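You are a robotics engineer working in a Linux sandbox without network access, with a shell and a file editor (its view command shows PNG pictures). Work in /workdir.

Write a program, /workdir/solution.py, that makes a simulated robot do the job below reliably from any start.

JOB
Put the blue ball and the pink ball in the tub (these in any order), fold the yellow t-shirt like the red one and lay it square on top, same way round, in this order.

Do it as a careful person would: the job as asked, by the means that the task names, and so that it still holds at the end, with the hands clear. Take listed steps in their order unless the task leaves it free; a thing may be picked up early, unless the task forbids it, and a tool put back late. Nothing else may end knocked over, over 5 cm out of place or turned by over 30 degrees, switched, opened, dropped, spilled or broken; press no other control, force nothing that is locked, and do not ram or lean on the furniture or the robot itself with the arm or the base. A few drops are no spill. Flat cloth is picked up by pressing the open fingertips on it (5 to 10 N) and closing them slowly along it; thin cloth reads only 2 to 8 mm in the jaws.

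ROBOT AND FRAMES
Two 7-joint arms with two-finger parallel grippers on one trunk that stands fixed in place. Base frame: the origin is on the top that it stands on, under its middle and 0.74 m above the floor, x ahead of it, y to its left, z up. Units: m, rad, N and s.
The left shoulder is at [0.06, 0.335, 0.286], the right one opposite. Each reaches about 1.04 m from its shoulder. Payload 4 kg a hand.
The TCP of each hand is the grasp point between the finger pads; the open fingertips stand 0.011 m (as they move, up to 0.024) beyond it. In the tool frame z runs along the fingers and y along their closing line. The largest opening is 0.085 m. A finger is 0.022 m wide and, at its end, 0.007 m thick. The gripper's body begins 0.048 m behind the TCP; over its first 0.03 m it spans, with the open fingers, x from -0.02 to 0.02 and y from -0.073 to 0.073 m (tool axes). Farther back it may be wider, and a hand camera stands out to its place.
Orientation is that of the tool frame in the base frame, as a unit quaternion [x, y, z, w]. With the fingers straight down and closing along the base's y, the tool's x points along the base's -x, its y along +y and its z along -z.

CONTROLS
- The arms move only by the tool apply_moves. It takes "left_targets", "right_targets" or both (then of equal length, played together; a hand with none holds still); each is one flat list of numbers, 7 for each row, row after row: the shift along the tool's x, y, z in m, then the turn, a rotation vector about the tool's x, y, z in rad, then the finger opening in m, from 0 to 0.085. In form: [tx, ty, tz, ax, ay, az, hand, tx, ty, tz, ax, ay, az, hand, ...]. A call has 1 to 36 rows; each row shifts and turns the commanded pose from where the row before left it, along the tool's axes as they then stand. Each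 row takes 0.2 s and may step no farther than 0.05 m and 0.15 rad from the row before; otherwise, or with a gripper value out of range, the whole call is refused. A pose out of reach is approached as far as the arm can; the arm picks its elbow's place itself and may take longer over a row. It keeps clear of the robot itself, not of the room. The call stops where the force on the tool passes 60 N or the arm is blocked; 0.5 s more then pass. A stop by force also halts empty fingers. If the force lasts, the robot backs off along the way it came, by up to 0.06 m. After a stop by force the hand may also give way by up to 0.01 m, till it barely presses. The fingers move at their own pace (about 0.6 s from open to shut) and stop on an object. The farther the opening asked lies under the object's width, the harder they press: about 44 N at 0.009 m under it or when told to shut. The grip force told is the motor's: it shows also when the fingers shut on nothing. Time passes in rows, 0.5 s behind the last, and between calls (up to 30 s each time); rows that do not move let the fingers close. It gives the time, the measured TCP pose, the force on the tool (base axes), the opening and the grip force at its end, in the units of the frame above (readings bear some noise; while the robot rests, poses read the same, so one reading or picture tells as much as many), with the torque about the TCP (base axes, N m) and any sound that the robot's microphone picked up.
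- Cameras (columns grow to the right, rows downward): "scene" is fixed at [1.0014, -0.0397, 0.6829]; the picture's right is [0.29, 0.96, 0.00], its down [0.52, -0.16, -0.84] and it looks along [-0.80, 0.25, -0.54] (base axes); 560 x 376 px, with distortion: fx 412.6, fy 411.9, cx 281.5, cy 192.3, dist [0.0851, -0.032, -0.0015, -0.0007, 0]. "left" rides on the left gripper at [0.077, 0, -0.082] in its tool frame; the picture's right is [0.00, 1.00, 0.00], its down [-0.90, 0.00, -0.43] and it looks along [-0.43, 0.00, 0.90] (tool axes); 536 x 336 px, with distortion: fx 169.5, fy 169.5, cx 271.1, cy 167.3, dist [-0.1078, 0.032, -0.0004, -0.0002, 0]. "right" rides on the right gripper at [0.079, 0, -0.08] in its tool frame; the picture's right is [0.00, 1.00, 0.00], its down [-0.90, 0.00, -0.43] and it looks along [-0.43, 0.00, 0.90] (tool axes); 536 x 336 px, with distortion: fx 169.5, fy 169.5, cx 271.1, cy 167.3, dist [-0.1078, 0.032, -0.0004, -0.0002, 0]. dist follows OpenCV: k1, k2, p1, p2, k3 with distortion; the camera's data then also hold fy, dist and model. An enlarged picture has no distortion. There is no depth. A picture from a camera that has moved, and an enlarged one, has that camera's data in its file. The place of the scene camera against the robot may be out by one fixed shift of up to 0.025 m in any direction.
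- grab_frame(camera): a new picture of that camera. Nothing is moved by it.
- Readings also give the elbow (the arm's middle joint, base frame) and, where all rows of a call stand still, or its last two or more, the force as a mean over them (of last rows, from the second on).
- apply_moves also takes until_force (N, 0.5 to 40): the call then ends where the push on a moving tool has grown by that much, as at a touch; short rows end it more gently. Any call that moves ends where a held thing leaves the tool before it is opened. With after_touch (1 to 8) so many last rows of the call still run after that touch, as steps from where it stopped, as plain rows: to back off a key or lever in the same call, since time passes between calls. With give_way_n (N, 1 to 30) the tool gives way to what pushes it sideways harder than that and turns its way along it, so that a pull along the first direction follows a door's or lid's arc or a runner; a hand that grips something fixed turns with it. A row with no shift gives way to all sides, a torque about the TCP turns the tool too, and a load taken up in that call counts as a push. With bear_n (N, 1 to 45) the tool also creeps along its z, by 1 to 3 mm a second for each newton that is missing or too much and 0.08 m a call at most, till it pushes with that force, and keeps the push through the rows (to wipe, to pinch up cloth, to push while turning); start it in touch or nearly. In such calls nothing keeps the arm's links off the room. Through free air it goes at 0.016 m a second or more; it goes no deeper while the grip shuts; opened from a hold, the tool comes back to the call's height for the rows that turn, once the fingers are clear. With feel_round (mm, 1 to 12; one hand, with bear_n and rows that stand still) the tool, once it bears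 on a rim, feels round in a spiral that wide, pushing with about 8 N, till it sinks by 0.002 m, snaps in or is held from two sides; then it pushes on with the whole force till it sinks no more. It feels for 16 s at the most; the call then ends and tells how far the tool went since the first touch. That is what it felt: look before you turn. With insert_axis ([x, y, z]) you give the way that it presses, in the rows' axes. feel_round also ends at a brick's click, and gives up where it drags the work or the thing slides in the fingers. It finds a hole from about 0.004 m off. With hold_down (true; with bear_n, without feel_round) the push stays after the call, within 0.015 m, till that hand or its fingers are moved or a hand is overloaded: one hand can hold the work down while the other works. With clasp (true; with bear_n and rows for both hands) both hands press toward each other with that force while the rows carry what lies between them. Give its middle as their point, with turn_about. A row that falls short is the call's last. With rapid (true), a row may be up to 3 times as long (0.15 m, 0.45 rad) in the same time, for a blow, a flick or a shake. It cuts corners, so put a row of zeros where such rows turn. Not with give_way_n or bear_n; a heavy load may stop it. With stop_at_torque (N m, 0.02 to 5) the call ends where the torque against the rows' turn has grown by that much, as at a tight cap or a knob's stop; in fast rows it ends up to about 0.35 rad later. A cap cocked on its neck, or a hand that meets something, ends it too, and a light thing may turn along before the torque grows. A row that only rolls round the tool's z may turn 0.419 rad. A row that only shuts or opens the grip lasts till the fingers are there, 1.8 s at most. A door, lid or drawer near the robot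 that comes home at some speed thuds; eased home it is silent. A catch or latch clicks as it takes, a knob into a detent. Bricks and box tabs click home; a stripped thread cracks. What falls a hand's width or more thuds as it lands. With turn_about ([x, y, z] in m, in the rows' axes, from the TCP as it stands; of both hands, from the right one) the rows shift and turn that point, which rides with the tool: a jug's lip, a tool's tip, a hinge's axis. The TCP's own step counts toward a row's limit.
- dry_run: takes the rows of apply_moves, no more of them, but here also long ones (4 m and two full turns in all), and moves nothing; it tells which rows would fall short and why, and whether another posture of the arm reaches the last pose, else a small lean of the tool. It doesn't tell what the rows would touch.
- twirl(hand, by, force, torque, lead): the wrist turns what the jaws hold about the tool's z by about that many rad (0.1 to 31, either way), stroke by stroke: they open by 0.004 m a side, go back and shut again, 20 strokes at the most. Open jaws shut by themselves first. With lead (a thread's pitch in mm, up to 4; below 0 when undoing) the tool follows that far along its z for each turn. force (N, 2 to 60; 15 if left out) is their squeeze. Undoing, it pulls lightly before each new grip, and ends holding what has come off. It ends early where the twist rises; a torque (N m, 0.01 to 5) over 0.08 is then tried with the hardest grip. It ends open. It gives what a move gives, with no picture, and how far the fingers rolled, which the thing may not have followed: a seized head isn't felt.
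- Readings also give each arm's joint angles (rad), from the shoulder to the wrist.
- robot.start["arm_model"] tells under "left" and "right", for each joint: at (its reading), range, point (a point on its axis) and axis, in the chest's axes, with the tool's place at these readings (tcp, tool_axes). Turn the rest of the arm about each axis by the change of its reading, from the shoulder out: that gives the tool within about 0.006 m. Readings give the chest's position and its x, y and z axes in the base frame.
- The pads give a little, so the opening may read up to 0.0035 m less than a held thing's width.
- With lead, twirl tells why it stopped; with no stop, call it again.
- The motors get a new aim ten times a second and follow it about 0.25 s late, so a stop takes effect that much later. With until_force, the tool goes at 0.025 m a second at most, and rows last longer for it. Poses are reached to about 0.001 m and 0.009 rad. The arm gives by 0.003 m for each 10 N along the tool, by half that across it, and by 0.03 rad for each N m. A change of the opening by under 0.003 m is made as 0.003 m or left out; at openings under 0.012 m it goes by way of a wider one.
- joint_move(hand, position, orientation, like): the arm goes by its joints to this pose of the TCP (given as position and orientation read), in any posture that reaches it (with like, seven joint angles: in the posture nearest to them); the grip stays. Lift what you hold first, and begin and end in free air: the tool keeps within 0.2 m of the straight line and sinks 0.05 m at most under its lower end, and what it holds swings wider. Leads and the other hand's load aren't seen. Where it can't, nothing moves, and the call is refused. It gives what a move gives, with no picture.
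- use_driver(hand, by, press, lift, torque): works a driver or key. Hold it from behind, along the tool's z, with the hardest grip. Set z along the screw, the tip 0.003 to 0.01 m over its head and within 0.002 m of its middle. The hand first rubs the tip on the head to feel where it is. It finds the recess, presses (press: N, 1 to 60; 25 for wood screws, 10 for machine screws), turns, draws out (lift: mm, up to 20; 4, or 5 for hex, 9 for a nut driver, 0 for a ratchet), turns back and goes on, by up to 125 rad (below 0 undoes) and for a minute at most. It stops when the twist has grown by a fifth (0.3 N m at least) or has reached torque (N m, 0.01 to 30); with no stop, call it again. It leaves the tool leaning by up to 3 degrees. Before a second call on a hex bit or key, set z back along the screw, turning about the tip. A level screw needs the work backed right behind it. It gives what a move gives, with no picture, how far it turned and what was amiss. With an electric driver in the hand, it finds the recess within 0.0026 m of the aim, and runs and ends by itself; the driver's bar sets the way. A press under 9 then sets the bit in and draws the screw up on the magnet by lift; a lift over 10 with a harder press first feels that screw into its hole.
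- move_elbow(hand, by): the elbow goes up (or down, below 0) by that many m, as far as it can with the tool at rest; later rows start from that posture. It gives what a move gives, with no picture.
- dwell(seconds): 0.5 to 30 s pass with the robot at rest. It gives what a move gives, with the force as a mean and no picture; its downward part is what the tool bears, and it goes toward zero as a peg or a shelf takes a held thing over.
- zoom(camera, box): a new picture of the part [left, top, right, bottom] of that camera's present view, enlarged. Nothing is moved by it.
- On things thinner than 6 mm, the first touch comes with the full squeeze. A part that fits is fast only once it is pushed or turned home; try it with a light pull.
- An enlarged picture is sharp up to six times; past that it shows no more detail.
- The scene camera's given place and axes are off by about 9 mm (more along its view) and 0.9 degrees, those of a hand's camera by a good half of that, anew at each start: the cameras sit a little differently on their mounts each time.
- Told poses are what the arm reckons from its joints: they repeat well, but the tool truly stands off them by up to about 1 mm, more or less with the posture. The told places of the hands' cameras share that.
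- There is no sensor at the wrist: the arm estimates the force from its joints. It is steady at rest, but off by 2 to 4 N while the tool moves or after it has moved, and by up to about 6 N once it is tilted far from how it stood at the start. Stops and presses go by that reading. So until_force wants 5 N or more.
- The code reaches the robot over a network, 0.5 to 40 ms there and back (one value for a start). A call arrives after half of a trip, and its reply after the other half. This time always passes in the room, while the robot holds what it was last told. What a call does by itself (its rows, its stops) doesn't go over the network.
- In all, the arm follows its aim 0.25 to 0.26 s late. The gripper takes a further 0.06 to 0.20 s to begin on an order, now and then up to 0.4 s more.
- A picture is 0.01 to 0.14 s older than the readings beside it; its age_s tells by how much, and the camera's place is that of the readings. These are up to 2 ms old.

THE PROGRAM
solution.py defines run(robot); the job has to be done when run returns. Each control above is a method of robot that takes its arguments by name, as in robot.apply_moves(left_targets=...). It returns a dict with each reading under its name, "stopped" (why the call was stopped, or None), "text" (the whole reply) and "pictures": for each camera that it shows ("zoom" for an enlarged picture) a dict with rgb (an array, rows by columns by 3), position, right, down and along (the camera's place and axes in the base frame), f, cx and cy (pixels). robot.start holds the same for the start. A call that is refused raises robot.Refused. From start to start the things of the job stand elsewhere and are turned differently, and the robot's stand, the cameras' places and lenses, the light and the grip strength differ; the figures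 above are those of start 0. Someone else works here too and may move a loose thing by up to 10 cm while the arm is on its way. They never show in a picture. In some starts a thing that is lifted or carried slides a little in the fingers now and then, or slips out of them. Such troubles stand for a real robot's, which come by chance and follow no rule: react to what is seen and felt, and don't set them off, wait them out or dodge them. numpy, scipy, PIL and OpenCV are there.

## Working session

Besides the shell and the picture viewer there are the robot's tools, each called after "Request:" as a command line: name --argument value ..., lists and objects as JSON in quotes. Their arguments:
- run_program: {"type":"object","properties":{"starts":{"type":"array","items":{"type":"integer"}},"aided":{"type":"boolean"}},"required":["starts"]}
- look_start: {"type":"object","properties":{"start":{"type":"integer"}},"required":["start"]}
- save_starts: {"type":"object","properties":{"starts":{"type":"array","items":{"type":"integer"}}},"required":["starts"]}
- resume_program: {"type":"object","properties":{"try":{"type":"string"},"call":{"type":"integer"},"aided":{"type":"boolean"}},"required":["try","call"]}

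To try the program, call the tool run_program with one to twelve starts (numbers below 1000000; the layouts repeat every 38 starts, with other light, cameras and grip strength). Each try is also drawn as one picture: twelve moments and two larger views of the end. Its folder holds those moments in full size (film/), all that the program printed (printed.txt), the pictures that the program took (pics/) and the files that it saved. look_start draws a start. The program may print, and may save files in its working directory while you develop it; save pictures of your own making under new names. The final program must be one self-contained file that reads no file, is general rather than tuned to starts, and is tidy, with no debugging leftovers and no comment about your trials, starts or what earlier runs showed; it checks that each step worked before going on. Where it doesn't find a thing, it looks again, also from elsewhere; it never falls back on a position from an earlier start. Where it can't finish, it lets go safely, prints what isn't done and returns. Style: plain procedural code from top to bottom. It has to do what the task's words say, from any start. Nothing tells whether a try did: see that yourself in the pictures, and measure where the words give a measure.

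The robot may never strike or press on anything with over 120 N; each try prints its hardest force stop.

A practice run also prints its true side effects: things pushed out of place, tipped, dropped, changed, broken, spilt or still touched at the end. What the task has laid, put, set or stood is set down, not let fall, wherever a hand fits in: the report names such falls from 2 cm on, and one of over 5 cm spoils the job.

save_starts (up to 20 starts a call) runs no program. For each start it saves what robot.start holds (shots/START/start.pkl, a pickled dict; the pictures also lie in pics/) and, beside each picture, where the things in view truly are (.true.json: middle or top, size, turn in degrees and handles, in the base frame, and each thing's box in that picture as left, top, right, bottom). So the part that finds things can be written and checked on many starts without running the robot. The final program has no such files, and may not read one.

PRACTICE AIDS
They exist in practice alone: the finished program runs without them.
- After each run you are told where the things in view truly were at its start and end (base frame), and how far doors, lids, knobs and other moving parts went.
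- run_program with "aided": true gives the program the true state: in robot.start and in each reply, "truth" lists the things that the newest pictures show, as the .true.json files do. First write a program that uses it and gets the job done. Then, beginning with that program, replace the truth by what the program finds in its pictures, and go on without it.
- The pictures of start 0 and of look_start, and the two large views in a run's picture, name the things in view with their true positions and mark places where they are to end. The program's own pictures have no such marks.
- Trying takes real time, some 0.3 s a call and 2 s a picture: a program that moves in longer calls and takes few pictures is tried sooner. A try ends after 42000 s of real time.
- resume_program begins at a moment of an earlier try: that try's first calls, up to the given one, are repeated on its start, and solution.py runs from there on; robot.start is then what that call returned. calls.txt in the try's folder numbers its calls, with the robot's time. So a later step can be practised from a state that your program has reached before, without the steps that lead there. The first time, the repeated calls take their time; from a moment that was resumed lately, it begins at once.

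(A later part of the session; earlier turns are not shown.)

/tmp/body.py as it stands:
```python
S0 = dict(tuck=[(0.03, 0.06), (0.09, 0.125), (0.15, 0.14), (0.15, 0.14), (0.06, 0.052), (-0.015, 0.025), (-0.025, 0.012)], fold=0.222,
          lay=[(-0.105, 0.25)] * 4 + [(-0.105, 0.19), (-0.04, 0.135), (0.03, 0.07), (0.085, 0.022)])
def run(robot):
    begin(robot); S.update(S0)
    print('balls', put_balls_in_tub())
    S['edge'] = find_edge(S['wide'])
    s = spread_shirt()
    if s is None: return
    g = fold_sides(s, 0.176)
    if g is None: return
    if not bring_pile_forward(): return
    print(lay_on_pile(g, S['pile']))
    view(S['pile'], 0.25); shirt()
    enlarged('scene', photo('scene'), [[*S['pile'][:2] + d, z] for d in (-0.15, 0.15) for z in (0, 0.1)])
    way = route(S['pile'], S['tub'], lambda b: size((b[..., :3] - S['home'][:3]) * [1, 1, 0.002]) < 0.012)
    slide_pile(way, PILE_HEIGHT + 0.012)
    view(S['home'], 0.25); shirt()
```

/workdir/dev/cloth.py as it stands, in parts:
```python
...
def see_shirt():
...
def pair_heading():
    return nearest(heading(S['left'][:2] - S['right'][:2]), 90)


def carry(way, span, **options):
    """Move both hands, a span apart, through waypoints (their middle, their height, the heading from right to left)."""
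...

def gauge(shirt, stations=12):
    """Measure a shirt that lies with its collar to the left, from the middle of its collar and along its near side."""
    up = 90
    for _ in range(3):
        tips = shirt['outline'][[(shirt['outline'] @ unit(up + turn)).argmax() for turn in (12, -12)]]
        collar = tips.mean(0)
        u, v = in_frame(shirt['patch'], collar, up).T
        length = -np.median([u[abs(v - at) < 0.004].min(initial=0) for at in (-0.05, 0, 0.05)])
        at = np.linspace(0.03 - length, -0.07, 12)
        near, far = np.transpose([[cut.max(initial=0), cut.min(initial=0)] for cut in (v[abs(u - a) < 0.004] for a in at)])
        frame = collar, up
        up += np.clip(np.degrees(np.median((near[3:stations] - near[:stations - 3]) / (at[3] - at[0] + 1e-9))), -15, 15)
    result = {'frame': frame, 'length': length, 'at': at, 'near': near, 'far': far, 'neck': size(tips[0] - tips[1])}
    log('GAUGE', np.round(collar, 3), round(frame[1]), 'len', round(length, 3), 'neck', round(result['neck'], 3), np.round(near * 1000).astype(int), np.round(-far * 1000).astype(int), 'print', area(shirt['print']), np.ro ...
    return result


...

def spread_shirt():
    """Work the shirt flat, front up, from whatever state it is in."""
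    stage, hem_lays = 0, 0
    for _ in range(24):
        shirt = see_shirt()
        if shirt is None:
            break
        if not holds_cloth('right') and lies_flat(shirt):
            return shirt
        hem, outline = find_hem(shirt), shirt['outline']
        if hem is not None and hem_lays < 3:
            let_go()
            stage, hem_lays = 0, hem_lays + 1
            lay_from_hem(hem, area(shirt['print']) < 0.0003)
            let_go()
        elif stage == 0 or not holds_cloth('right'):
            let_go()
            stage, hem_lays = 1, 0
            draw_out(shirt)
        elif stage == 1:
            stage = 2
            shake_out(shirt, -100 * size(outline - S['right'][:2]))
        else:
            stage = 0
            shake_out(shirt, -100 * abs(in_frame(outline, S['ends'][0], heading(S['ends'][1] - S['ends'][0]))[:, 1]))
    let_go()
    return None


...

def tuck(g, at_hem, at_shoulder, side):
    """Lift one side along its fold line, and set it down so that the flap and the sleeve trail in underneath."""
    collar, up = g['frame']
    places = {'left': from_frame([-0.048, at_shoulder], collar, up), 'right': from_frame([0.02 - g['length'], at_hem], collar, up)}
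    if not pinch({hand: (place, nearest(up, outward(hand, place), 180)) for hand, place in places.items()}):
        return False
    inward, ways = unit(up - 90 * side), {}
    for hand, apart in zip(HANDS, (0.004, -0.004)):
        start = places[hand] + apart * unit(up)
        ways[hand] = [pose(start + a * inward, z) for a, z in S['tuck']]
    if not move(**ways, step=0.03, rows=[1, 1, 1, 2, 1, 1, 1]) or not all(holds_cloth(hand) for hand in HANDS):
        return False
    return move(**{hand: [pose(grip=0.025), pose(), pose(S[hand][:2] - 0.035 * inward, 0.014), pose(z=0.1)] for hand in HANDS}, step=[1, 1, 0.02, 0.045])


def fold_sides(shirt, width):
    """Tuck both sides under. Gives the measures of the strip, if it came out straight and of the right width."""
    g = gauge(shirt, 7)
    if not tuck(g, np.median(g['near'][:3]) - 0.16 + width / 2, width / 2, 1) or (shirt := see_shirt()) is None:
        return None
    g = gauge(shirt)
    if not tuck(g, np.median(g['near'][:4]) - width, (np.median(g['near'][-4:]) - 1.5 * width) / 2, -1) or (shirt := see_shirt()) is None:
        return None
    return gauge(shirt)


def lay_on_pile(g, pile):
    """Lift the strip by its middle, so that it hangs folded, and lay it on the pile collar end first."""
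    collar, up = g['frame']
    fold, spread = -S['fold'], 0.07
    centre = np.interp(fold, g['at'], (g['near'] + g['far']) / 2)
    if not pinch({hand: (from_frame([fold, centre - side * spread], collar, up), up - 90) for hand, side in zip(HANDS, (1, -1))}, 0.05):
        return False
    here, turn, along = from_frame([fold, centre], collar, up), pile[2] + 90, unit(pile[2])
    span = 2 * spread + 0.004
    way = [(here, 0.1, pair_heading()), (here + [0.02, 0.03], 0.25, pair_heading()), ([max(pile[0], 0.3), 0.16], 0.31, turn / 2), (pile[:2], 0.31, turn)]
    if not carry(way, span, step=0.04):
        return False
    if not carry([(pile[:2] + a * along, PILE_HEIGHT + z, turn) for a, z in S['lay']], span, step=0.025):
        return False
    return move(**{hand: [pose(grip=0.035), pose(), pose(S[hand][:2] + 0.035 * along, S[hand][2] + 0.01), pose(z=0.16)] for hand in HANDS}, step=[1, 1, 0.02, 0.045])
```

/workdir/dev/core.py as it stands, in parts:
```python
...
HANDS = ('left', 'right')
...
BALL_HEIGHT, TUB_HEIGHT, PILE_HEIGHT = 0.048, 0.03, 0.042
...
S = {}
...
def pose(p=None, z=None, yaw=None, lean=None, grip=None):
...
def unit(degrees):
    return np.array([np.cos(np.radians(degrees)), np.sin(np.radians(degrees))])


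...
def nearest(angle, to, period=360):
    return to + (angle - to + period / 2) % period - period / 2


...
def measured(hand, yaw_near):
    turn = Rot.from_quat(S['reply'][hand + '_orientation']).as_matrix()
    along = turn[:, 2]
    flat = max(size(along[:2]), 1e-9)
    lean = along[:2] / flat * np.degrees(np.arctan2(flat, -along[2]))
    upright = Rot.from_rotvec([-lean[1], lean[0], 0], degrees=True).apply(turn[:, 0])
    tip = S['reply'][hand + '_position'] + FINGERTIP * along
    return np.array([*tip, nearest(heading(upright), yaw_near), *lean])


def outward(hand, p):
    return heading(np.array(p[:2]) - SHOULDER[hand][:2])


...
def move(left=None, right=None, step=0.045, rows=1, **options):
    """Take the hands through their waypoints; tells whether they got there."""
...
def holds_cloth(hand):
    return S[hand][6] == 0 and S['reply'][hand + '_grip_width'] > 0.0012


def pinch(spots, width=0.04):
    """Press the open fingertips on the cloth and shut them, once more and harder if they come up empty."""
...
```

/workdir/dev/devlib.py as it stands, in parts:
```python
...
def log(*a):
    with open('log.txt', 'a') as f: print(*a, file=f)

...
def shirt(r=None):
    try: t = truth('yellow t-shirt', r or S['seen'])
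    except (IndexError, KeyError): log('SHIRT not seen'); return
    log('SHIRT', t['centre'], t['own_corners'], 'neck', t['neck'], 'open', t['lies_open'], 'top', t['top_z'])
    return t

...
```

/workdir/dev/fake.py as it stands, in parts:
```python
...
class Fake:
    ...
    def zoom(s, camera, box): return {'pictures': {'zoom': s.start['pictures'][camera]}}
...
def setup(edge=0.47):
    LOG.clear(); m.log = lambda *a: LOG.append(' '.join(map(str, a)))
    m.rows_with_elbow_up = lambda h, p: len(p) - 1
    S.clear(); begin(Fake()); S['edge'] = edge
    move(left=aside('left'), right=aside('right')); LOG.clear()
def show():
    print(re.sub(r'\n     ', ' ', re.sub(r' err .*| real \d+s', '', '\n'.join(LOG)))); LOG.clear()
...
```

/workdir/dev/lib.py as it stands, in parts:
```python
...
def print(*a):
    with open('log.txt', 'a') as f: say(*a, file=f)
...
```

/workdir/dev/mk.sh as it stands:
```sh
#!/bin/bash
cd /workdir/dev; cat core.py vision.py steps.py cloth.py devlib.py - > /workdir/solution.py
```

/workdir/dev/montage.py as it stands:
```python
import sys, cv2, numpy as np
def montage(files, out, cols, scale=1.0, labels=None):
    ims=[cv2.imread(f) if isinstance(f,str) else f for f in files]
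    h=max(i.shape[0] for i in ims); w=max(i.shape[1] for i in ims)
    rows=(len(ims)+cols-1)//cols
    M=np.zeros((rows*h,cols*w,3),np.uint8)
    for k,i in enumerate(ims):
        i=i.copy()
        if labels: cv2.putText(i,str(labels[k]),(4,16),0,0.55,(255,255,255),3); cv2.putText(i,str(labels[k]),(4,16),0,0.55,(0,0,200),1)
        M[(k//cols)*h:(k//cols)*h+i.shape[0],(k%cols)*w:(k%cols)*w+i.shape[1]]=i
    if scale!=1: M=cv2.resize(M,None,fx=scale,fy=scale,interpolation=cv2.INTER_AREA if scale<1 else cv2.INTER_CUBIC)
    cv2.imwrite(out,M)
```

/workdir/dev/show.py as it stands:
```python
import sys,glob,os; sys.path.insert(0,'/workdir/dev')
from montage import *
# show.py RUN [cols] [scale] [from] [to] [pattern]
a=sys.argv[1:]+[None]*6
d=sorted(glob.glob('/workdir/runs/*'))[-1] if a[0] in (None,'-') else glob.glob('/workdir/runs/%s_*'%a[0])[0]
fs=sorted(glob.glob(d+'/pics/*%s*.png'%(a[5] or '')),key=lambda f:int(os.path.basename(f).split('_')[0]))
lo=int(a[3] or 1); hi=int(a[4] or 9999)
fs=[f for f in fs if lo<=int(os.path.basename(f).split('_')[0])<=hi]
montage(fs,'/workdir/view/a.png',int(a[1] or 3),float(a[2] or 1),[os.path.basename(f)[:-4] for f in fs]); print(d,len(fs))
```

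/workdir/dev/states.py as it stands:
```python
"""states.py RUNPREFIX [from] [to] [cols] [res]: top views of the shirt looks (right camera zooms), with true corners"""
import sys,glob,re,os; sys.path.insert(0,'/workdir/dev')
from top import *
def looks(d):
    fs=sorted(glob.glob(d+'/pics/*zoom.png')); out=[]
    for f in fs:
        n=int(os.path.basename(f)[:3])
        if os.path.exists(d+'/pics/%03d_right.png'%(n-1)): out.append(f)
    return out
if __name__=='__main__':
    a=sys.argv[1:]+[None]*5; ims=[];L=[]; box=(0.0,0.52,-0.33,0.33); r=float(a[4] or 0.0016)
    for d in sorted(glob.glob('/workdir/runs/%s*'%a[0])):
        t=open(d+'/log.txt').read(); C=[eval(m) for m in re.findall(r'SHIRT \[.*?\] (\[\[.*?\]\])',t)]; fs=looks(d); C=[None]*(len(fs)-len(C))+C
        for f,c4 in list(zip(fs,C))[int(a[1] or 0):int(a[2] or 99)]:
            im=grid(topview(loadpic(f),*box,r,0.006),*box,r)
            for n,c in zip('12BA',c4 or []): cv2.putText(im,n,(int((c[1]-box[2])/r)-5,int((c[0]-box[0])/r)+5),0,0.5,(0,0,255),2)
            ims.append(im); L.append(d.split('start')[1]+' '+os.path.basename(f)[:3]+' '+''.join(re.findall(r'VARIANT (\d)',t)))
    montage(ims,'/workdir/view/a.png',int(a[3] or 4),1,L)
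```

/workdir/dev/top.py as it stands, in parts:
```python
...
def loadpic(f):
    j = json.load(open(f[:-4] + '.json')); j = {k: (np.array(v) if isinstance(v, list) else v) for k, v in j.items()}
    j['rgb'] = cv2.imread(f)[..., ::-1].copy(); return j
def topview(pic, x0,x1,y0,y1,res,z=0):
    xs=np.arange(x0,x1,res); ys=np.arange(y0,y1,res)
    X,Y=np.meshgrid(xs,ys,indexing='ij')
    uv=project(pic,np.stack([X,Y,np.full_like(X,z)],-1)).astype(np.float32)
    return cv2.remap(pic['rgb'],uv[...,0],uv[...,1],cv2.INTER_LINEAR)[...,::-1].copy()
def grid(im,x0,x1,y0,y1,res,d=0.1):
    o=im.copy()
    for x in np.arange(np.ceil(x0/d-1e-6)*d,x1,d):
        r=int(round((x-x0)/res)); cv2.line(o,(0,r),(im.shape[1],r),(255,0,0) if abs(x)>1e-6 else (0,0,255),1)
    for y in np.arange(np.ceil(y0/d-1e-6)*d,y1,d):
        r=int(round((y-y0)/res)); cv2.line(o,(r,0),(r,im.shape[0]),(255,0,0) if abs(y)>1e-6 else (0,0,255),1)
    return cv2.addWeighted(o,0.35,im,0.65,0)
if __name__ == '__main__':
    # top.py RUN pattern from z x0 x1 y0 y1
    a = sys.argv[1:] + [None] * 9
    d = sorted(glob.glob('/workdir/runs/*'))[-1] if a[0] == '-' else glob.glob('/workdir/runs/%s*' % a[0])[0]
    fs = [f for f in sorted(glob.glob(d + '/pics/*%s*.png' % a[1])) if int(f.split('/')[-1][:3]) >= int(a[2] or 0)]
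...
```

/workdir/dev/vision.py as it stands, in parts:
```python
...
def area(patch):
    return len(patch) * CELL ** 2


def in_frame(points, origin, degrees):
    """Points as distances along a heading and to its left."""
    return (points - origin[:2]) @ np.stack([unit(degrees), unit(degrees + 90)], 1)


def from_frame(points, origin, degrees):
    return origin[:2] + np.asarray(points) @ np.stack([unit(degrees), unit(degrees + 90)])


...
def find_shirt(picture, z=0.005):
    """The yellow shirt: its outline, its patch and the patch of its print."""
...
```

View /workdir/view/a.png

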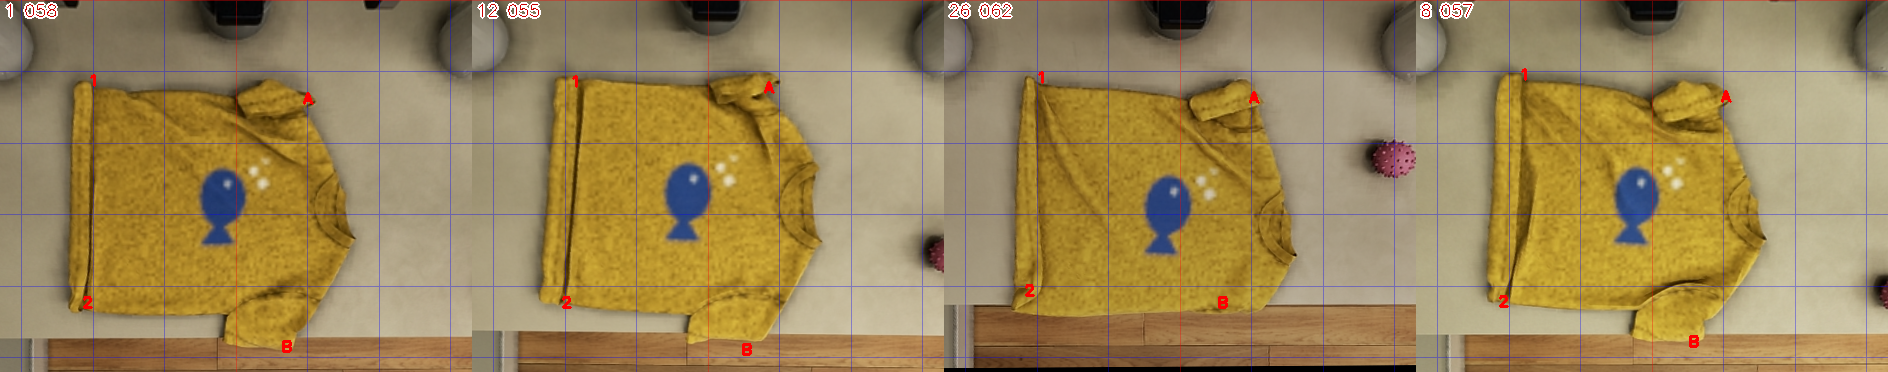

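```bash
cd /workdir/dev; python3 - <<'E'
s=open('cloth.py').read()
a=s.index('def gauge('); b=s.index('def spread_shirt')
s=s[:a]+'''def extents(along, across, stations):
    """Where a patch begins and ends along one direction, at stations across it."""
    return np.transpose([[cut.min(initial=0), cut.max(initial=0)] for cut in (along[abs(across - at) < 0.004] for at in stations)])


def gauge(shirt, last=0.11):
    """Measure a shirt that lies front up, collar to the left. Its print marks the middle, and its near side the direction."""
    if shirt is None or area(shirt['print']) < 0.003:
        return None
    up = 90
    for _ in range(3):
        g = {'frame': (shirt['print'].mean(0), up), 'across': np.linspace(-0.09, 0.09, 13)}
        u, v = in_frame(shirt['patch'], *g['frame']).T
        g['hem'], g['top'] = extents(u, v, g['across'])
        g['along'] = np.linspace(np.median(g['hem']) + 0.03, last, 12)
        g['far'], g['near'] = extents(v, u, g['along'])
        up += np.clip(np.degrees(np.median((g['near'][4:] - g['near'][:-4]) / (g['along'][4] - g['along'][0] + 1e-9))), -15, 15)
    log('GAUGE', np.round(g['frame'][0], 3), round(g['frame'][1]), 'print', round(area(shirt['print']), 4), *(f"\\n   {k} {np.round(g[k] * 1000).astype(int).tolist()}" for k in ('hem', 'top', 'near', 'far'))) #DEV
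    return g


def lies_flat(shirt):
    """Whether the shirt lies open and front up, with its collar to the left."""
    g = gauge(shirt, 0.0)
    if g is None:
        return False
    overhang = from_frame(np.c_[g['along'], g['far']], *g['frame'])[:, 0] > S['edge'] - 0.012
    return (abs(g['frame'][1] - 90) < 15 and g['frame'][0][0] < S['edge'] - 0.09 and (g['hem'] < -0.19).all() and (g['top'] > 0.14).all()
            and (g['near'] > 0.13).all() and (overhang | (g['far'] < -0.13)).all())


'''+s[b:]
a=s.index('def tuck(');
s=s[:a]+'''def tuck(g, at_hem, at_shoulder, side):
    """Lift one side along its fold line, and set it down so that the flap and the sleeve trail in underneath."""
    up = g['frame'][1]
    places = {'left': from_frame([np.interp(at_shoulder, g['across'], g['top']) - 0.028, at_shoulder], *g['frame']),
              'right': from_frame([np.interp(at_hem, g['across'], g['hem']) + 0.02, at_hem], *g['frame'])}
    if not pinch({hand: (place, nearest(up, outward(hand, place), 180)) for hand, place in places.items()}):
        return False
    inward, ways = unit(up - 90 * side), {}
    for hand, apart in zip(HANDS, (0.004, -0.004)):
        start = places[hand] + apart * unit(up)
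        ways[hand] = [pose(start + a * inward, z) for a, z in S['tuck']]
    if not move(**ways, step=0.03, rows=[1, 1, 1, 2, 1, 1, 1]) or not all(holds_cloth(hand) for hand in HANDS):
        return False
    return move(**{hand: [pose(grip=0.025), pose(), pose(S[hand][:2] - 0.035 * inward, 0.014), pose(z=0.1)] for hand in HANDS}, step=[1, 1, 0.02, 0.045])


def fold_sides(shirt, width):
    """Tuck both sides under. Gives the measures of the strip, if it came out straight and of the right width."""
    g = gauge(shirt, 0.0)
    if not tuck(g, np.median(g['near'][:3]) - 0.16 + width / 2, width / 2, 1) or (g := gauge(see_shirt())) is None:
        return None
    if not tuck(g, np.median(g['near'][:4]) - width, (np.median(g['near'][-4:]) - 1.5 * width) / 2, -1):
        return None
    return gauge(see_shirt())


def lay_on_pile(g, pile):
    """Lift the strip by its middle, so that it hangs folded, and lay it on the pile collar end first."""
    fold, spread = g['top'].max() - S['fold'], 0.07
    centre = np.interp(fold, g['along'], (g['near'] + g['far']) / 2)
    if not pinch({hand: (from_frame([fold, centre + side * spread], *g['frame']), g['frame'][1] - 90) for hand, side in zip(HANDS, (1, -1))}, 0.05):
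        return False
    here, turn, along = from_frame([fold, centre], *g['frame']), pile[2] + 90, unit(pile[2])
    span = 2 * spread + 0.004
    way = [(here, 0.1, pair_heading()), (here + [0.02, 0.03], 0.25, pair_heading()), ([max(pile[0], 0.3), 0.16], 0.31, turn / 2), (pile[:2], 0.31, turn)]
    if not carry(way, span, step=0.04):
        return False
    if not carry([(pile[:2] + a * along, PILE_HEIGHT + z, turn) for a, z in S['lay']], span, step=0.025):
        return False
    return move(**{hand: [pose(grip=0.035), pose(), pose(S[hand][:2] + 0.035 * along, S[hand][2] + 0.01), pose(z=0.16)] for hand in HANDS}, step=[1, 1, 0.02, 0.045])
'''
open('cloth.py','w').write(s)
E
git -C /workdir/dev log --oneline 2>/dev/null | head -2; ./mk.sh < /tmp/body.py; cat > /tmp/f.py <<'E'
import sys,glob; sys.path.insert(0,'/workdir/dev')
from top import loadpic
from states import looks
from fake import *
for d in sorted(glob.glob('/workdir/runs/027*')):
    setup(0.42 if '26' in d else 0.47); s=find_shirt(loadpic(looks(d)[-1])); print(lies_flat(s)); show()
E
python3 /tmp/f.py
```

```text
False
GAUGE [ 0.284 -0.02 ] 89 print 0.004 
   hem [-213, -213, -213, -213, -211, -214, -212, -212, -212, -213, -213, -211, -209] 
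   top [166, 173, 179, 185, 179, 174, 172, 174, 164, 159, 153, 147, 139] 
   near [161, 158, 156, 152, 156, 157, 157, 157, 157, 158, 156, 152] 
   far [-153, -156, -156, -158, -158, -157, -157, -157, -157, -154, -154, -190]
True
GAUGE [ 0.278 -0.03 ] 88 print 0.0041 
   hem [-201, -200, -199, -199, -198, -196, -196, -195, -196, -194, -193, -193, -192] 
   top [169, 176, 184, 185, 181, 176, 176, 175, 177, 182, 174, 167, 159] 
   near [165, 161, 162, 160, 161, 161, 162, 160, 161, 161, 160, 160] 
   far [-152, -155, -157, -158, -158, -159, -159, -160, -160, -161, -161, -162]
True
GAUGE [ 0.297 -0.019] 86 print 0.0041 
   hem [-207, -209, -208, -209, -210, -211, -212, -213, -215, -216, -217, -216, -215] 
   top [164, 173, 177, 185, 177, 174, 175, 166, 163, 158, 155, 148, 142] 
   near [165, 165, 164, 165, 165, 166, 167, 166, 165, 165, 164, 161] 
   far [-158, -157, -155, -154, -153, -152, -146, -145, -143, -141, -139, -138]
False
GAUGE [ 0.284 -0.023] 82 print 0.0038 
   hem [-197, -198, -199, -199, -201, -201, -202, -204, -206, -208, -208, -210, -210] 
   top [159, 167, 173, 181, 183, 183, 175, 171, 165, 154, 148, 138, 130] 
   near [150, 152, 153, 154, 154, 155, 156, 155, 153, 151, 149, 150] 
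   far [-164, -164, -164, -163, -161, -161, -161, -159, -157, -154, -152, -150]
```

```bash
cd /workdir/dev; sed -i "s/(g\['top'\] > 0.14).all()/(g['top'] > 0.125).all()/" cloth.py; ./mk.sh < /tmp/body.py; cp /tmp/body.py body.py; (git init -q . && git add *.py mk.sh && git -c user.name=me -c user.email=me@x commit -qm snapshot) 2>&1 | tail -1; nproc
```

```text
bash: line 223: git: command not found
2
```

Request:
run_program --starts '[25,12]' --aided true

```text
start 25: the program ran to its end; ended at 315 s after 133 calls; force stops 0; side effects: none; picture: runs/028_start25/film.png
truly, at the start (base frame, m): blue ball middle [0.311, 0.327, 0.024], turned 6.0 degrees; tub top [0.38, 0.583, 0.004], turned 82.0 degrees; pink ball middle [0.336, 0.225, 0.024], turned -5.0 degrees; yellow t-shirt middle [0.276, -0.096, 0.029], its own corners (two of the hem, then the upper outer ends) [[0.345, -0.065, 0.002], [0.314, -0.058, 0.001], [0.224, -0.13, 0.001], [0.357, -0.026, 0.002]], the middle of its top edge [0.344, -0.114, 0.036], 22% lying open; tub middle [0.38, 0.583, 0.015], turned 82.0 degrees; folded red t-shirt middle [0.127, 0.548, 0.031], turned 101.0 degrees; folded green t-shirt middle [0.116, 0.536, 0.01], turned 99.0 degrees
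truly, at the end (base frame, m): blue ball middle [0.369, 0.57, 0.029], turned 54.0 degrees; tub top [0.38, 0.584, 0.004], turned 82.0 degrees; pink ball middle [0.384, 0.618, 0.028], turned 32.0 degrees; yellow t-shirt middle [0.154, 0.543, 0.053], its own corners (two of the hem, then the upper outer ends) [[0.021, 0.611, 0.016], [0.084, 0.428, 0.041], [0.111, 0.554, 0.05], [0.066, 0.573, 0.056]], the middle of its top edge [0.094, 0.496, 0.043], 32% lying open; folded red t-shirt middle [0.146, 0.54, 0.031], turned 109.0 degrees; folded green t-shirt middle [0.136, 0.528, 0.01], turned 107.0 degrees
balls True
True

start 12: the program ran to its end; ended at 625 s after 213 calls; force stops 0; side effects: none; picture: runs/028_start12/film.png
truly, at the start (base frame, m): blue ball middle [0.373, 0.54, 0.024], turned -11.0 degrees; tub top [0.343, 0.723, 0.004], turned 81.0 degrees; pink ball middle [0.353, 0.329, 0.024], turned 6.0 degrees; yellow t-shirt middle [0.224, -0.027, 0.029], its own corners (two of the hem, then the upper outer ends) [[0.294, 0.001, 0.002], [0.264, 0.009, 0.001], [0.171, -0.059, 0.001], [0.308, 0.04, 0.002]], the middle of its top edge [0.291, -0.048, 0.036], 23% lying open; tub middle [0.343, 0.723, 0.015], turned 81.0 degrees; folded red t-shirt middle [0.094, 0.6, 0.031], turned 109.0 degrees; folded green t-shirt middle [0.085, 0.59, 0.01], turned 107.0 degrees
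truly, at the end (base frame, m): blue ball middle [0.337, 0.692, 0.028], turned 57.0 degrees; tub top [0.344, 0.725, 0.004], turned 80.0 degrees; pink ball middle [0.348, 0.756, 0.028], turned 65.0 degrees; yellow t-shirt middle [0.357, -0.115, 0.016], its own corners (two of the hem, then the upper outer ends) [[0.273, -0.092, 0.011], [0.292, -0.018, 0.002], [0.339, 0.089, 0.001], [0.416, -0.326, 0.011]], the middle of its top edge [0.294, -0.141, 0.024], 33% lying open; folded red t-shirt middle [0.094, 0.6, 0.031], turned 109.0 degrees; tub middle [0.344, 0.725, 0.015], turned 80.0 degrees; folded green t-shirt middle [0.085, 0.59, 0.01], turned 107.0 degrees
balls True
```

```bash
cd /workdir/dev; cat > states.py <<'E'
"""states.py RUNPREFIX [from] [to] [cols] [res]: top views of the shirt looks (hand camera zooms of the table's middle), with true corners"""
import sys,glob,re,os; sys.path.insert(0,'/workdir/dev')
from top import *
def looks(d):
    fs=sorted(glob.glob(d+'/pics/*zoom.png')); out=[]
    for f in fs:
        j=json.load(open(f[:-4]+'.json'))
        if abs(j['position'][1])<0.19 and j['position'][2]<0.6: out.append(f)
    return out
if __name__=='__main__':
    a=sys.argv[1:]+[None]*5; ims=[];L=[]; box=(0.0,0.52,-0.36,0.3); r=float(a[4] or 0.0016)
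    for d in sorted(glob.glob('/workdir/runs/%s*'%a[0])):
        t=open(d+'/log.txt').read() if os.path.exists(d+'/log.txt') else ''; C=[eval(m) for m in re.findall(r'SHIRT \[.*?\] (\[\[.*?\]\])',t)]; fs=looks(d); C=C+[None]*(len(fs)-len(C))
        for f,c4 in list(zip(fs,C))[int(a[1] or 0):int(a[2] or 99)]:
            im=grid(topview(loadpic(f),*box,r,0.006),*box,r)
            for n,c in zip('12BA',c4 or []): cv2.putText(im,n,(int((c[1]-box[2])/r)-5,int((c[0]-box[0])/r)+5),0,0.5,(0,0,255),2)
            ims.append(im); L.append(d.split('start')[1]+' '+os.path.basename(f)[:3]+' '+''.join(re.findall(r'VARIANT (\d)',t)))
    montage(ims,'/workdir/view/a.png',int(a[3] or 4),1,L)
E
python3 states.py 028_start25 0 99 5 0.0018; grep -E "SHIRT|HEM|GAUGE|^   (hem|top|near|far)|PILE|SHORT" /workdir/runs/028_start25/log.txt | cut -c1-200
```

```text
SHIRT [0.276, -0.096, 0.029] [[0.345, -0.065, 0.002], [0.314, -0.058, 0.001], [0.224, -0.13, 0.001], [0.357, -0.026, 0.002]] neck [0.344, -0.114, 0.036] open 0.22 top 0.097
HEM 1 None
SHIRT [0.338, -0.125, 0.017] [[0.354, -0.024, 0.034], [0.34, 0.095, 0.003], [0.177, -0.009, 0.001], [0.415, -0.317, 0.068]] neck [0.357, -0.164, 0.002] open 0.43 top 0.082
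HEM 0.5 [[0.352, -0.3], [0.176, 0.0]]
SHIRT [0.21, -0.016, 0.014] [[0.218, 0.05, 0.002], [0.137, 0.228, 0.002], [0.384, 0.105, 0.001], [0.145, -0.212, 0.049]] neck [0.315, -0.141, 0.002] open 0.57 top 0.062
HEM 0.36 [[0.386, 0.106], [0.282, -0.188]]
SHIRT [0.215, -0.007, 0.011] [[0.393, -0.131, 0.01], [0.383, 0.147, 0.008], [0.149, 0.229, 0.014], [0.145, -0.214, 0.05]] neck [0.222, -0.008, 0.008] open 0.62 top 0.061
HEM 0.14 [[0.384, 0.144], [0.388, -0.144]]
SHIRT [0.293, -0.035, 0.005] [[0.434, -0.247, 0.014], [0.133, -0.249, 0.009], [0.09, 0.048, 0.01], [0.488, 0.059, -0.028]] neck [0.295, 0.166, 0.005] open 0.89 top 0.036
HEM 0.12 [[0.434, -0.254], [0.128, -0.246]]
SHIRT [0.288, -0.024, 0.007] [[0.138, -0.224, 0.026], [0.408, -0.204, 0.043], [0.447, 0.059, 0.007], [0.08, 0.1, 0.011]] neck [0.314, 0.135, 0.002] open 0.83 top 0.043
GAUGE [ 0.278 -0.01 ] 84 print 0.0039 
   hem [-210, -212, -214, -215, -219, -220, -222, -224, -225, -225, -226, -228, -230] 
   top [175, 177, 181, 181, 182, 160, 153, 157, 163, 158, 148, 145, 139] 
   near [142, 143, 145, 144, 142, 143, 143, 142, 144, 142, 144, 186] 
   far [-152, -161, -162, -162, -162, -164, -166, -167, -165, -163, -163, -163]
GAUGE [ 0.278 -0.01 ] 84 print 0.0039 
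   hem [-210, -212, -214, -215, -219, -220, -222, -224, -225, -225, -226, -228, -230] 
   top [175, 177, 181, 181, 182, 160, 153, 157, 163, 158, 148, 145, 139] 
   near [142, 143, 145, 144, 142, 143, 143, 142, 144, 142, 144, 186] 
   far [-152, -161, -162, -162, -162, -164, -166, -167, -165, -163, -163, -163]
SHIRT [0.259, -0.028, 0.007] [[0.159, -0.239, 0.002], [0.337, -0.246, 0.029], [0.434, 0.042, 0.007], [0.238, 0.074, 0.001]] neck [0.262, 0.151, 0.002] open 0.71 top 0.03
GAUGE [ 0.232 -0.015] 86 print 0.0042 
   hem [-217, -217, -216, -216, -216, -215, -214, -209, -216, -223, -226, -226, -231] 
   top [178, 183, 186, 187, 174, 170, 169, 170, 179, 176, 169, 164, 159] 
   near [101, 101, 101, 101, 101, 101, 99, 99, 97, 101, 105, 109] 
   far [-142, -146, -150, -154, -158, -158, -160, -162, -210, -226, -218, -206]
SHIRT [0.266, -0.026, 0.009] [[0.168, -0.238, 0.003], [0.322, -0.25, 0.005], [0.274, 0.056, 0.011], [0.277, 0.07, 0.001]] neck [0.308, 0.156, 0.002] open 0.51 top 0.034
GAUGE [ 0.271 -0.009] 83 print 0.004 
   hem [-226, -234, -237, -229, -225, -225, -224, -226, -229, -232, -234, -238, -237] 
   top [0, 185, 186, 178, 172, 171, 170, 171, 175, 180, 166, 160, 156] 
   near [104, 104, 103, 103, 103, 105, 103, 101, 102, 105, 108, 109] 
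   far [-102, -98, -95, -89, -84, -83, -81, -78, -79, -79, -79, -80]
PILE [ 0.132  0.547 12.529  0.208  0.175]
PILE [ 0.27   0.393 12.995  0.209  0.179]
SHIRT [0.282, 0.392, 0.053] [[0.156, 0.479, 0.019], [0.198, 0.285, 0.042], [0.242, 0.41, 0.056], [0.199, 0.434, 0.057]] neck [0.215, 0.352, 0.043] open 0.32 top 0.076
   SHORT
   SHORT
SHIRT [0.154, 0.543, 0.053] [[0.021, 0.611, 0.016], [0.084, 0.428, 0.041], [0.111, 0.554, 0.05], [0.066, 0.573, 0.056]] neck [0.094, 0.496, 0.043] open 0.32 top 0.078
```

View /workdir/view/a.png

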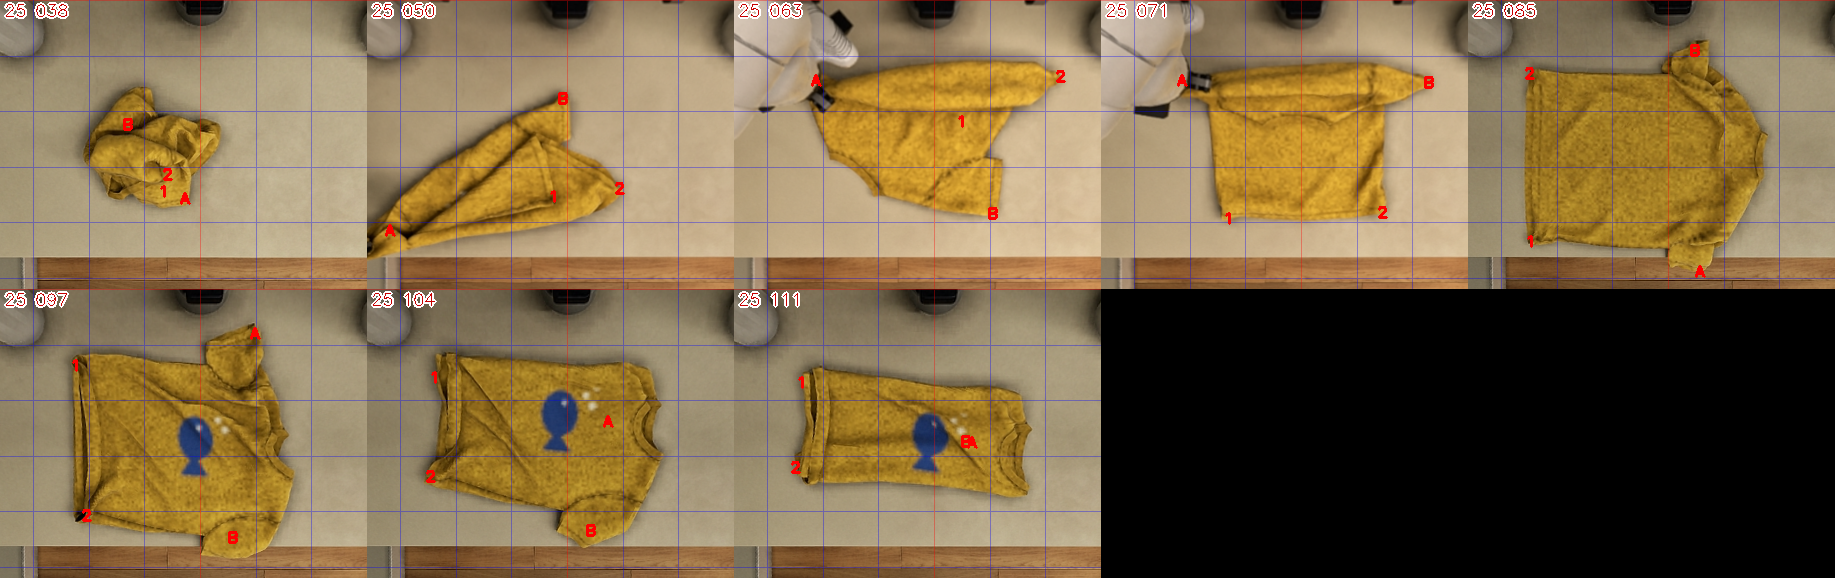

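```bash
cd /workdir/dev; ls /workdir/runs/028_start25/pics/*.png | tail -9; python3 show.py 028_start25 3 1 124 999 zoom 2>&1 | tail -1; python3 - <<'E'
import sys,glob; sys.path.insert(0,'/workdir/dev')
from montage import *
fs=sorted(glob.glob('/workdir/runs/028_start25/pics/*zoom.png'))[-3:]
montage(fs,'/workdir/view/b.png',3,1,[f[-12:] for f in fs])
E
python3 states.py 028_start12 0 99 6 0.0022;  grep -E "SHIRT|HEM" /workdir/runs/028_start12/log.txt | cut -c1-200 | grep HEM | cut -c1-9 | tr '\n' ' '
```

```text
/workdir/runs/028_start25/pics/131_zoom.png
/workdir/runs/028_start25/pics/133_left.png
/workdir/runs/028_start25/pics/134_zoom.png
/workdir/runs/028_start25/pics/155_left.png
/workdir/runs/028_start25/pics/156_zoom.png
/workdir/runs/028_start25/pics/157_scene.png
/workdir/runs/028_start25/pics/158_zoom.png
/workdir/runs/028_start25/pics/164_left.png
/workdir/runs/028_start25/pics/165_zoom.png
IndexError: list index out of range
HEM 1 Non HEM 0.8 [ HEM 0.32  HEM 0.15  HEM 0.12  HEM 0.21  HEM 0.18  HEM 0.62  HEM 0.39  HEM 0.22  HEM 0.33  HEM 0.21  HEM 0.09  HEM 0.1 [ HEM 0.06  HEM 0.45  HEM 0.2 [ HEM 0.19  HEM 0.16  HEM 0.13  HEM 0.38  HEM 0.28  HEM 0.2 [ HEM 0.25  
```

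View /workdir/view/b.png

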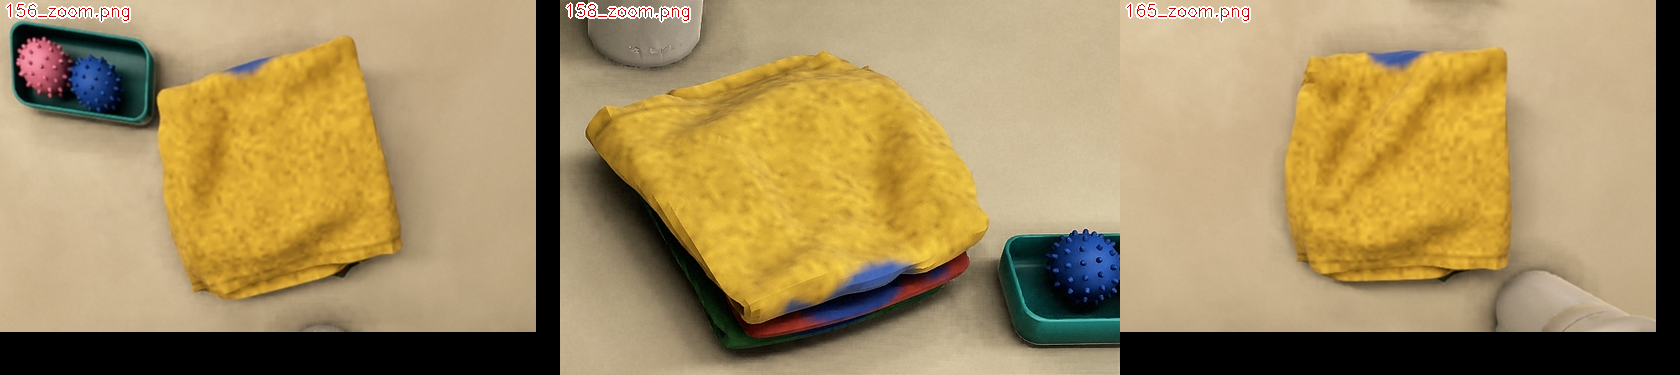

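View /workdir/view/a.png

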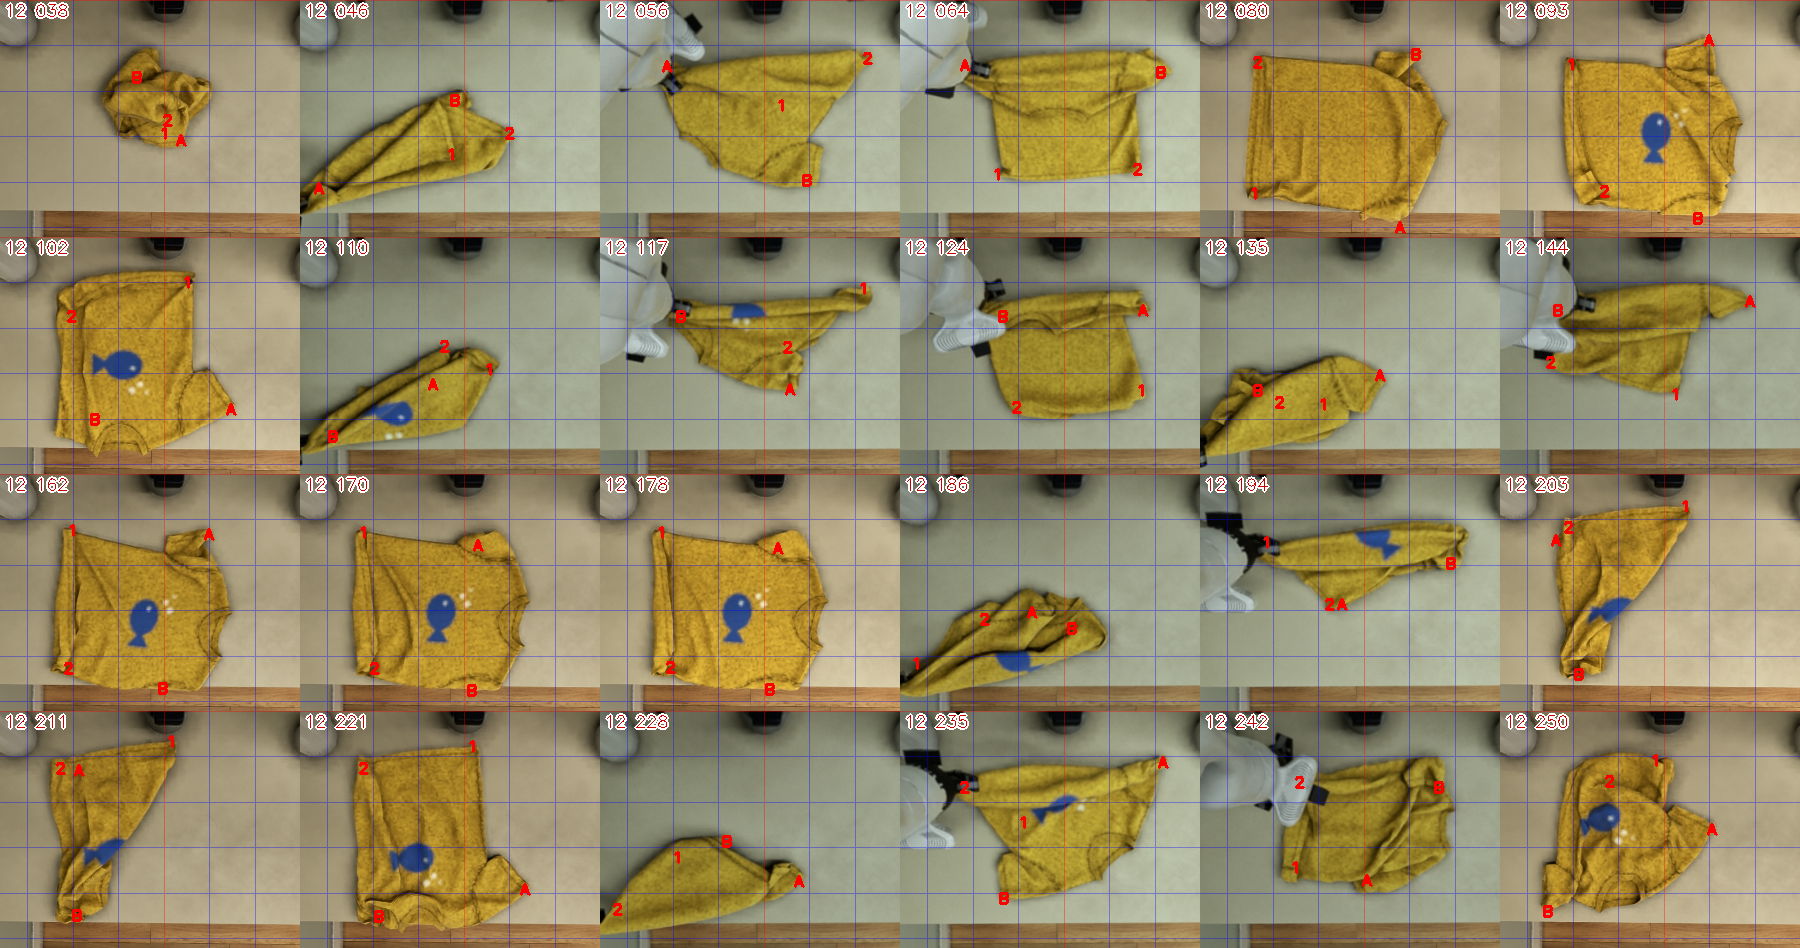

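```bash
cd /workdir/dev; grep -n "PILE \[ 0.27" /workdir/runs/028_start25/log.txt; awk '/PILE \[ 0.27/{f=1} f' /workdir/runs/028_start25/log.txt | cut -c1-170 | sed 's/ real [0-9]*s//' | head -70
```

```text
201:PILE [ 0.27   0.393 12.995  0.209  0.179]
PILE [ 0.27   0.393 12.995  0.209  0.179]
   ELBOW left 0.09 0.26 -> [0.03 0.4 ] 1.9 s
[t=256.4 n=5 strain 0.000@9] 
     L [0.182, 0.367, 0.29] yaw 12 lean [-2.0, -0.0] err [0.0, 2.0, -2.0] w=0.0745 F=[-0.4, -2.0, 0.8] q7=-22 elb [0.04, -0.09, -0.0]
     R [0.236, -0.029, 0.29] yaw -2 lean [3.0, 1.0] err [0.0, 0.0, -1.0] w=0.0745 F=[-0.4, 0.0, 1.3] q7=-66 elb [0.02, -0.01, -0.0]
   ELBOW left 0.1 0.4 -> [0.1 0.4] 0.8 s
[t=259.1 n=3 strain 0.000@9] 
     L [0.184, 0.247, 0.233] yaw 7 lean [2.0, -1.0] err [-0.0, 2.0, -1.0] w=0.0672 F=[0.8, -1.6, -0.2] q7=-12 elb [-0.06, -0.27, -0.05]
     R [0.263, -0.036, 0.233] yaw -3 lean [0.0, 1.0] err [0.0, 1.0, -0.0] w=0.0672 F=[-0.1, -0.3, 1.4] q7=-62 elb [0.02, -0.01, -0.0]
   ELBOW left 0.28 0.4 -> [0.09 0.18] 2.4 s
[t=262.8 n=3 strain 0.000@0] 
     L [0.185, 0.126, 0.176] yaw 1 lean [10.0, -2.0] err [0.0, 1.0, -0.0] w=0.0605 F=[0.5, -0.8, 0.3] q7=59 elb [-0.07, -0.03, -0.01]
     R [0.29, -0.043, 0.176] yaw -5 lean [-3.0, 1.0] err [1.0, 1.0, -1.0] w=0.0605 F=[-1.1, 1.5, 1.7] q7=-59 elb [0.03, -0.02, -0.0]
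   ELBOW left 0.08 0.19 -> [0.04 0.12] 1.5 s
[t=268.3 n=10 strain 0.000@37] 
     L [0.187, -0.035, 0.005] yaw -7 lean [25.0, -3.0] err [1.0, -1.0, 3.0] w=0.0049 F=[0.7, -1.4, 5.7] q7=157 elb [0.09, -0.01, -0.01]
     R [0.326, -0.052, 0.001] yaw -7 lean [-5.0, 1.0] err [1.0, 2.0, 4.0] w=0.0066 F=[-1.0, -1.0, 11.0] q7=-57 elb [0.03, -0.03, -0.0]
   ELBOW left 0.1 0.18 -> [0.07 0.2 ] 1.3 s
[t=276.6 n=31 strain 0.000@37] 
     L [0.323, 0.202, 0.301] yaw -111 lean [16.0, -17.0] err [-0.0, 2.0, -0.0] w=0.0046 F=[-0.7, -2.8, -0.9] q7=-74 elb [0.06, 0.13, -0.02]
     R [0.271, 0.068, 0.301] yaw -73 lean [-5.0, 15.0] err [-0.0, 1.0, -1.0] w=0.0066 F=[1.7, 1.5, -0.4] q7=-123 elb [0.01, -0.01, 0.0]
   ELBOW left 0.15 0.35 -> [0.06 0.22] 1.7 s
[t=280.8 n=6 strain 0.000@37] 
     L [0.326, 0.275, 0.31] yaw -117 lean [16.0, -16.0] err [-1.0, 1.0, -0.0] w=0.0046 F=[-0.6, -2.8, -1.1] q7=-111 elb [-0.0, 0.13, -0.02]
     R [0.261, 0.148, 0.31] yaw -68 lean [-4.0, 18.0] err [-0.0, 1.0, 0.0] w=0.0066 F=[-1.2, -0.1, -0.4] q7=-126 elb [0.02, -0.01, -0.0]
   ELBOW left 0.13 0.23 -> [0.01 0.07] 2.2 s
[t=285.0 n=7 strain 0.000@0] 
     L [0.254, 0.463, 0.31] yaw -77 lean [17.0, -13.0] err [-1.0, 2.0, -1.0] w=0.0046 F=[-0.3, -2.2, 0.0] q7=-136 elb [-0.05, 0.04, -0.0]
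     R [0.286, 0.323, 0.31] yaw -64 lean [-2.0, 17.0] err [-0.0, -0.0, -1.0] w=0.0063 F=[1.0, 1.3, -0.6] q7=-133 elb [0.02, -0.01, 0.0]
[t=290.3 n=22 strain 0.000@37] 
     L [0.336, 0.482, 0.064] yaw -77 lean [7.0, -12.0] err [1.0, 0.0, -2.0] w=0.0046 F=[0.0, -3.0, 0.6] q7=-159 elb [0.04, -0.04, -0.01]
     R [0.369, 0.342, 0.064] yaw -64 lean [-3.0, 13.0] err [0.0, 0.0, 1.0] w=0.0063 F=[-1.7, 0.8, 0.8] q7=-125 elb [0.02, -0.01, 0.01]
[t=293.1 n=6 strain 0.000@11] 
     L [0.371, 0.49, 0.16] yaw -77 lean [6.0, -10.0] err [1.0, 1.0, -1.0] w=0.0353 F=[0.9, -1.1, -1.7] q7=-138 elb [0.03, -0.04, -0.0]
     R [0.403, 0.35, 0.16] yaw -64 lean [2.0, 17.0] err [-1.0, 0.0, -1.0] w=0.0357 F=[0.6, 0.7, -0.1] q7=-125 elb [0.02, -0.01, 0.01]
[t=297.9 n=20 strain 0.012@3] 
     L [0.206, 0.393, 0.366] yaw 0 lean [8.0, 0.0] err [-1.0, 2.0, -1.0] w=0.0851 F=[1.8, -0.5, -1.3] q7=-19 elb [-0.03, 0.06, -0.0]
     R [0.36, -0.436, 0.286] yaw 0 lean [0.0, 0.0] err [-0.0, 1.0, -1.0] w=0.0388 F=[-0.3, 0.7, -0.6] q7=20 elb [-0.0, 0.0, -0.0]
SHIRT [0.282, 0.392, 0.053] [[0.156, 0.479, 0.019], [0.198, 0.285, 0.042], [0.242, 0.41, 0.056], [0.199, 0.434, 0.057]] neck [0.215, 0.352, 0.043] open 0.32 top 0.076
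[t=303.8 n=23 strain 0.012@3] 
     L [0.29, 0.439, 0.054] yaw 103 lean [3.0, -12.0] err [1.0, 1.0, -1.0] w=0.0851 F=[0.2, -1.4, 0.5] q7=32 elb [0.01, -0.02, -0.0]
[t=309.9 n=26 strain 0.025@0] 
     L [0.146, 0.59, 0.054] yaw 108 lean [4.0, -11.0] err [6.0, -7.0, -21.0] w=0.0875 F=[6.2, -8.5, 22.7] q7=4 elb [0.05, 0.01, -0.01]
   SHORT
[t=310.8 n=3 strain 0.000@0] stopped in row 3 (left hand): the held thing left the tool; the commanded pose is now the measured one
     L [0.146, 0.6, 0.111] yaw 108 lean [4.0, -11.0] err [-3.0, 2.0, -8.0] w=0.0851 F=[0.1, -1.8, -0.4] q7=11 elb [0.04, 0.0, -0.01]
    ['stopped in row 3 (left hand): the held thing left the tool; the commanded pose is now the measured one']
   SHORT
[t=315.0 n=18 strain 0.000@0] 
     L [0.072, 0.525, 0.366] yaw 20 lean [7.0, 3.0] err [-0.0, -0.0, 0.0] w=0.0851 F=[-0.5, -1.0, -1.9] q7=-58 elb [-0.12, 0.0, -0.01]
SHIRT [0.154, 0.543, 0.053] [[0.021, 0.611, 0.016], [0.084, 0.428, 0.041], [0.111, 0.554, 0.05], [0.066, 0.573, 0.056]] neck [0.094, 0.496, 0.043] open 0.32 top 0.078
```

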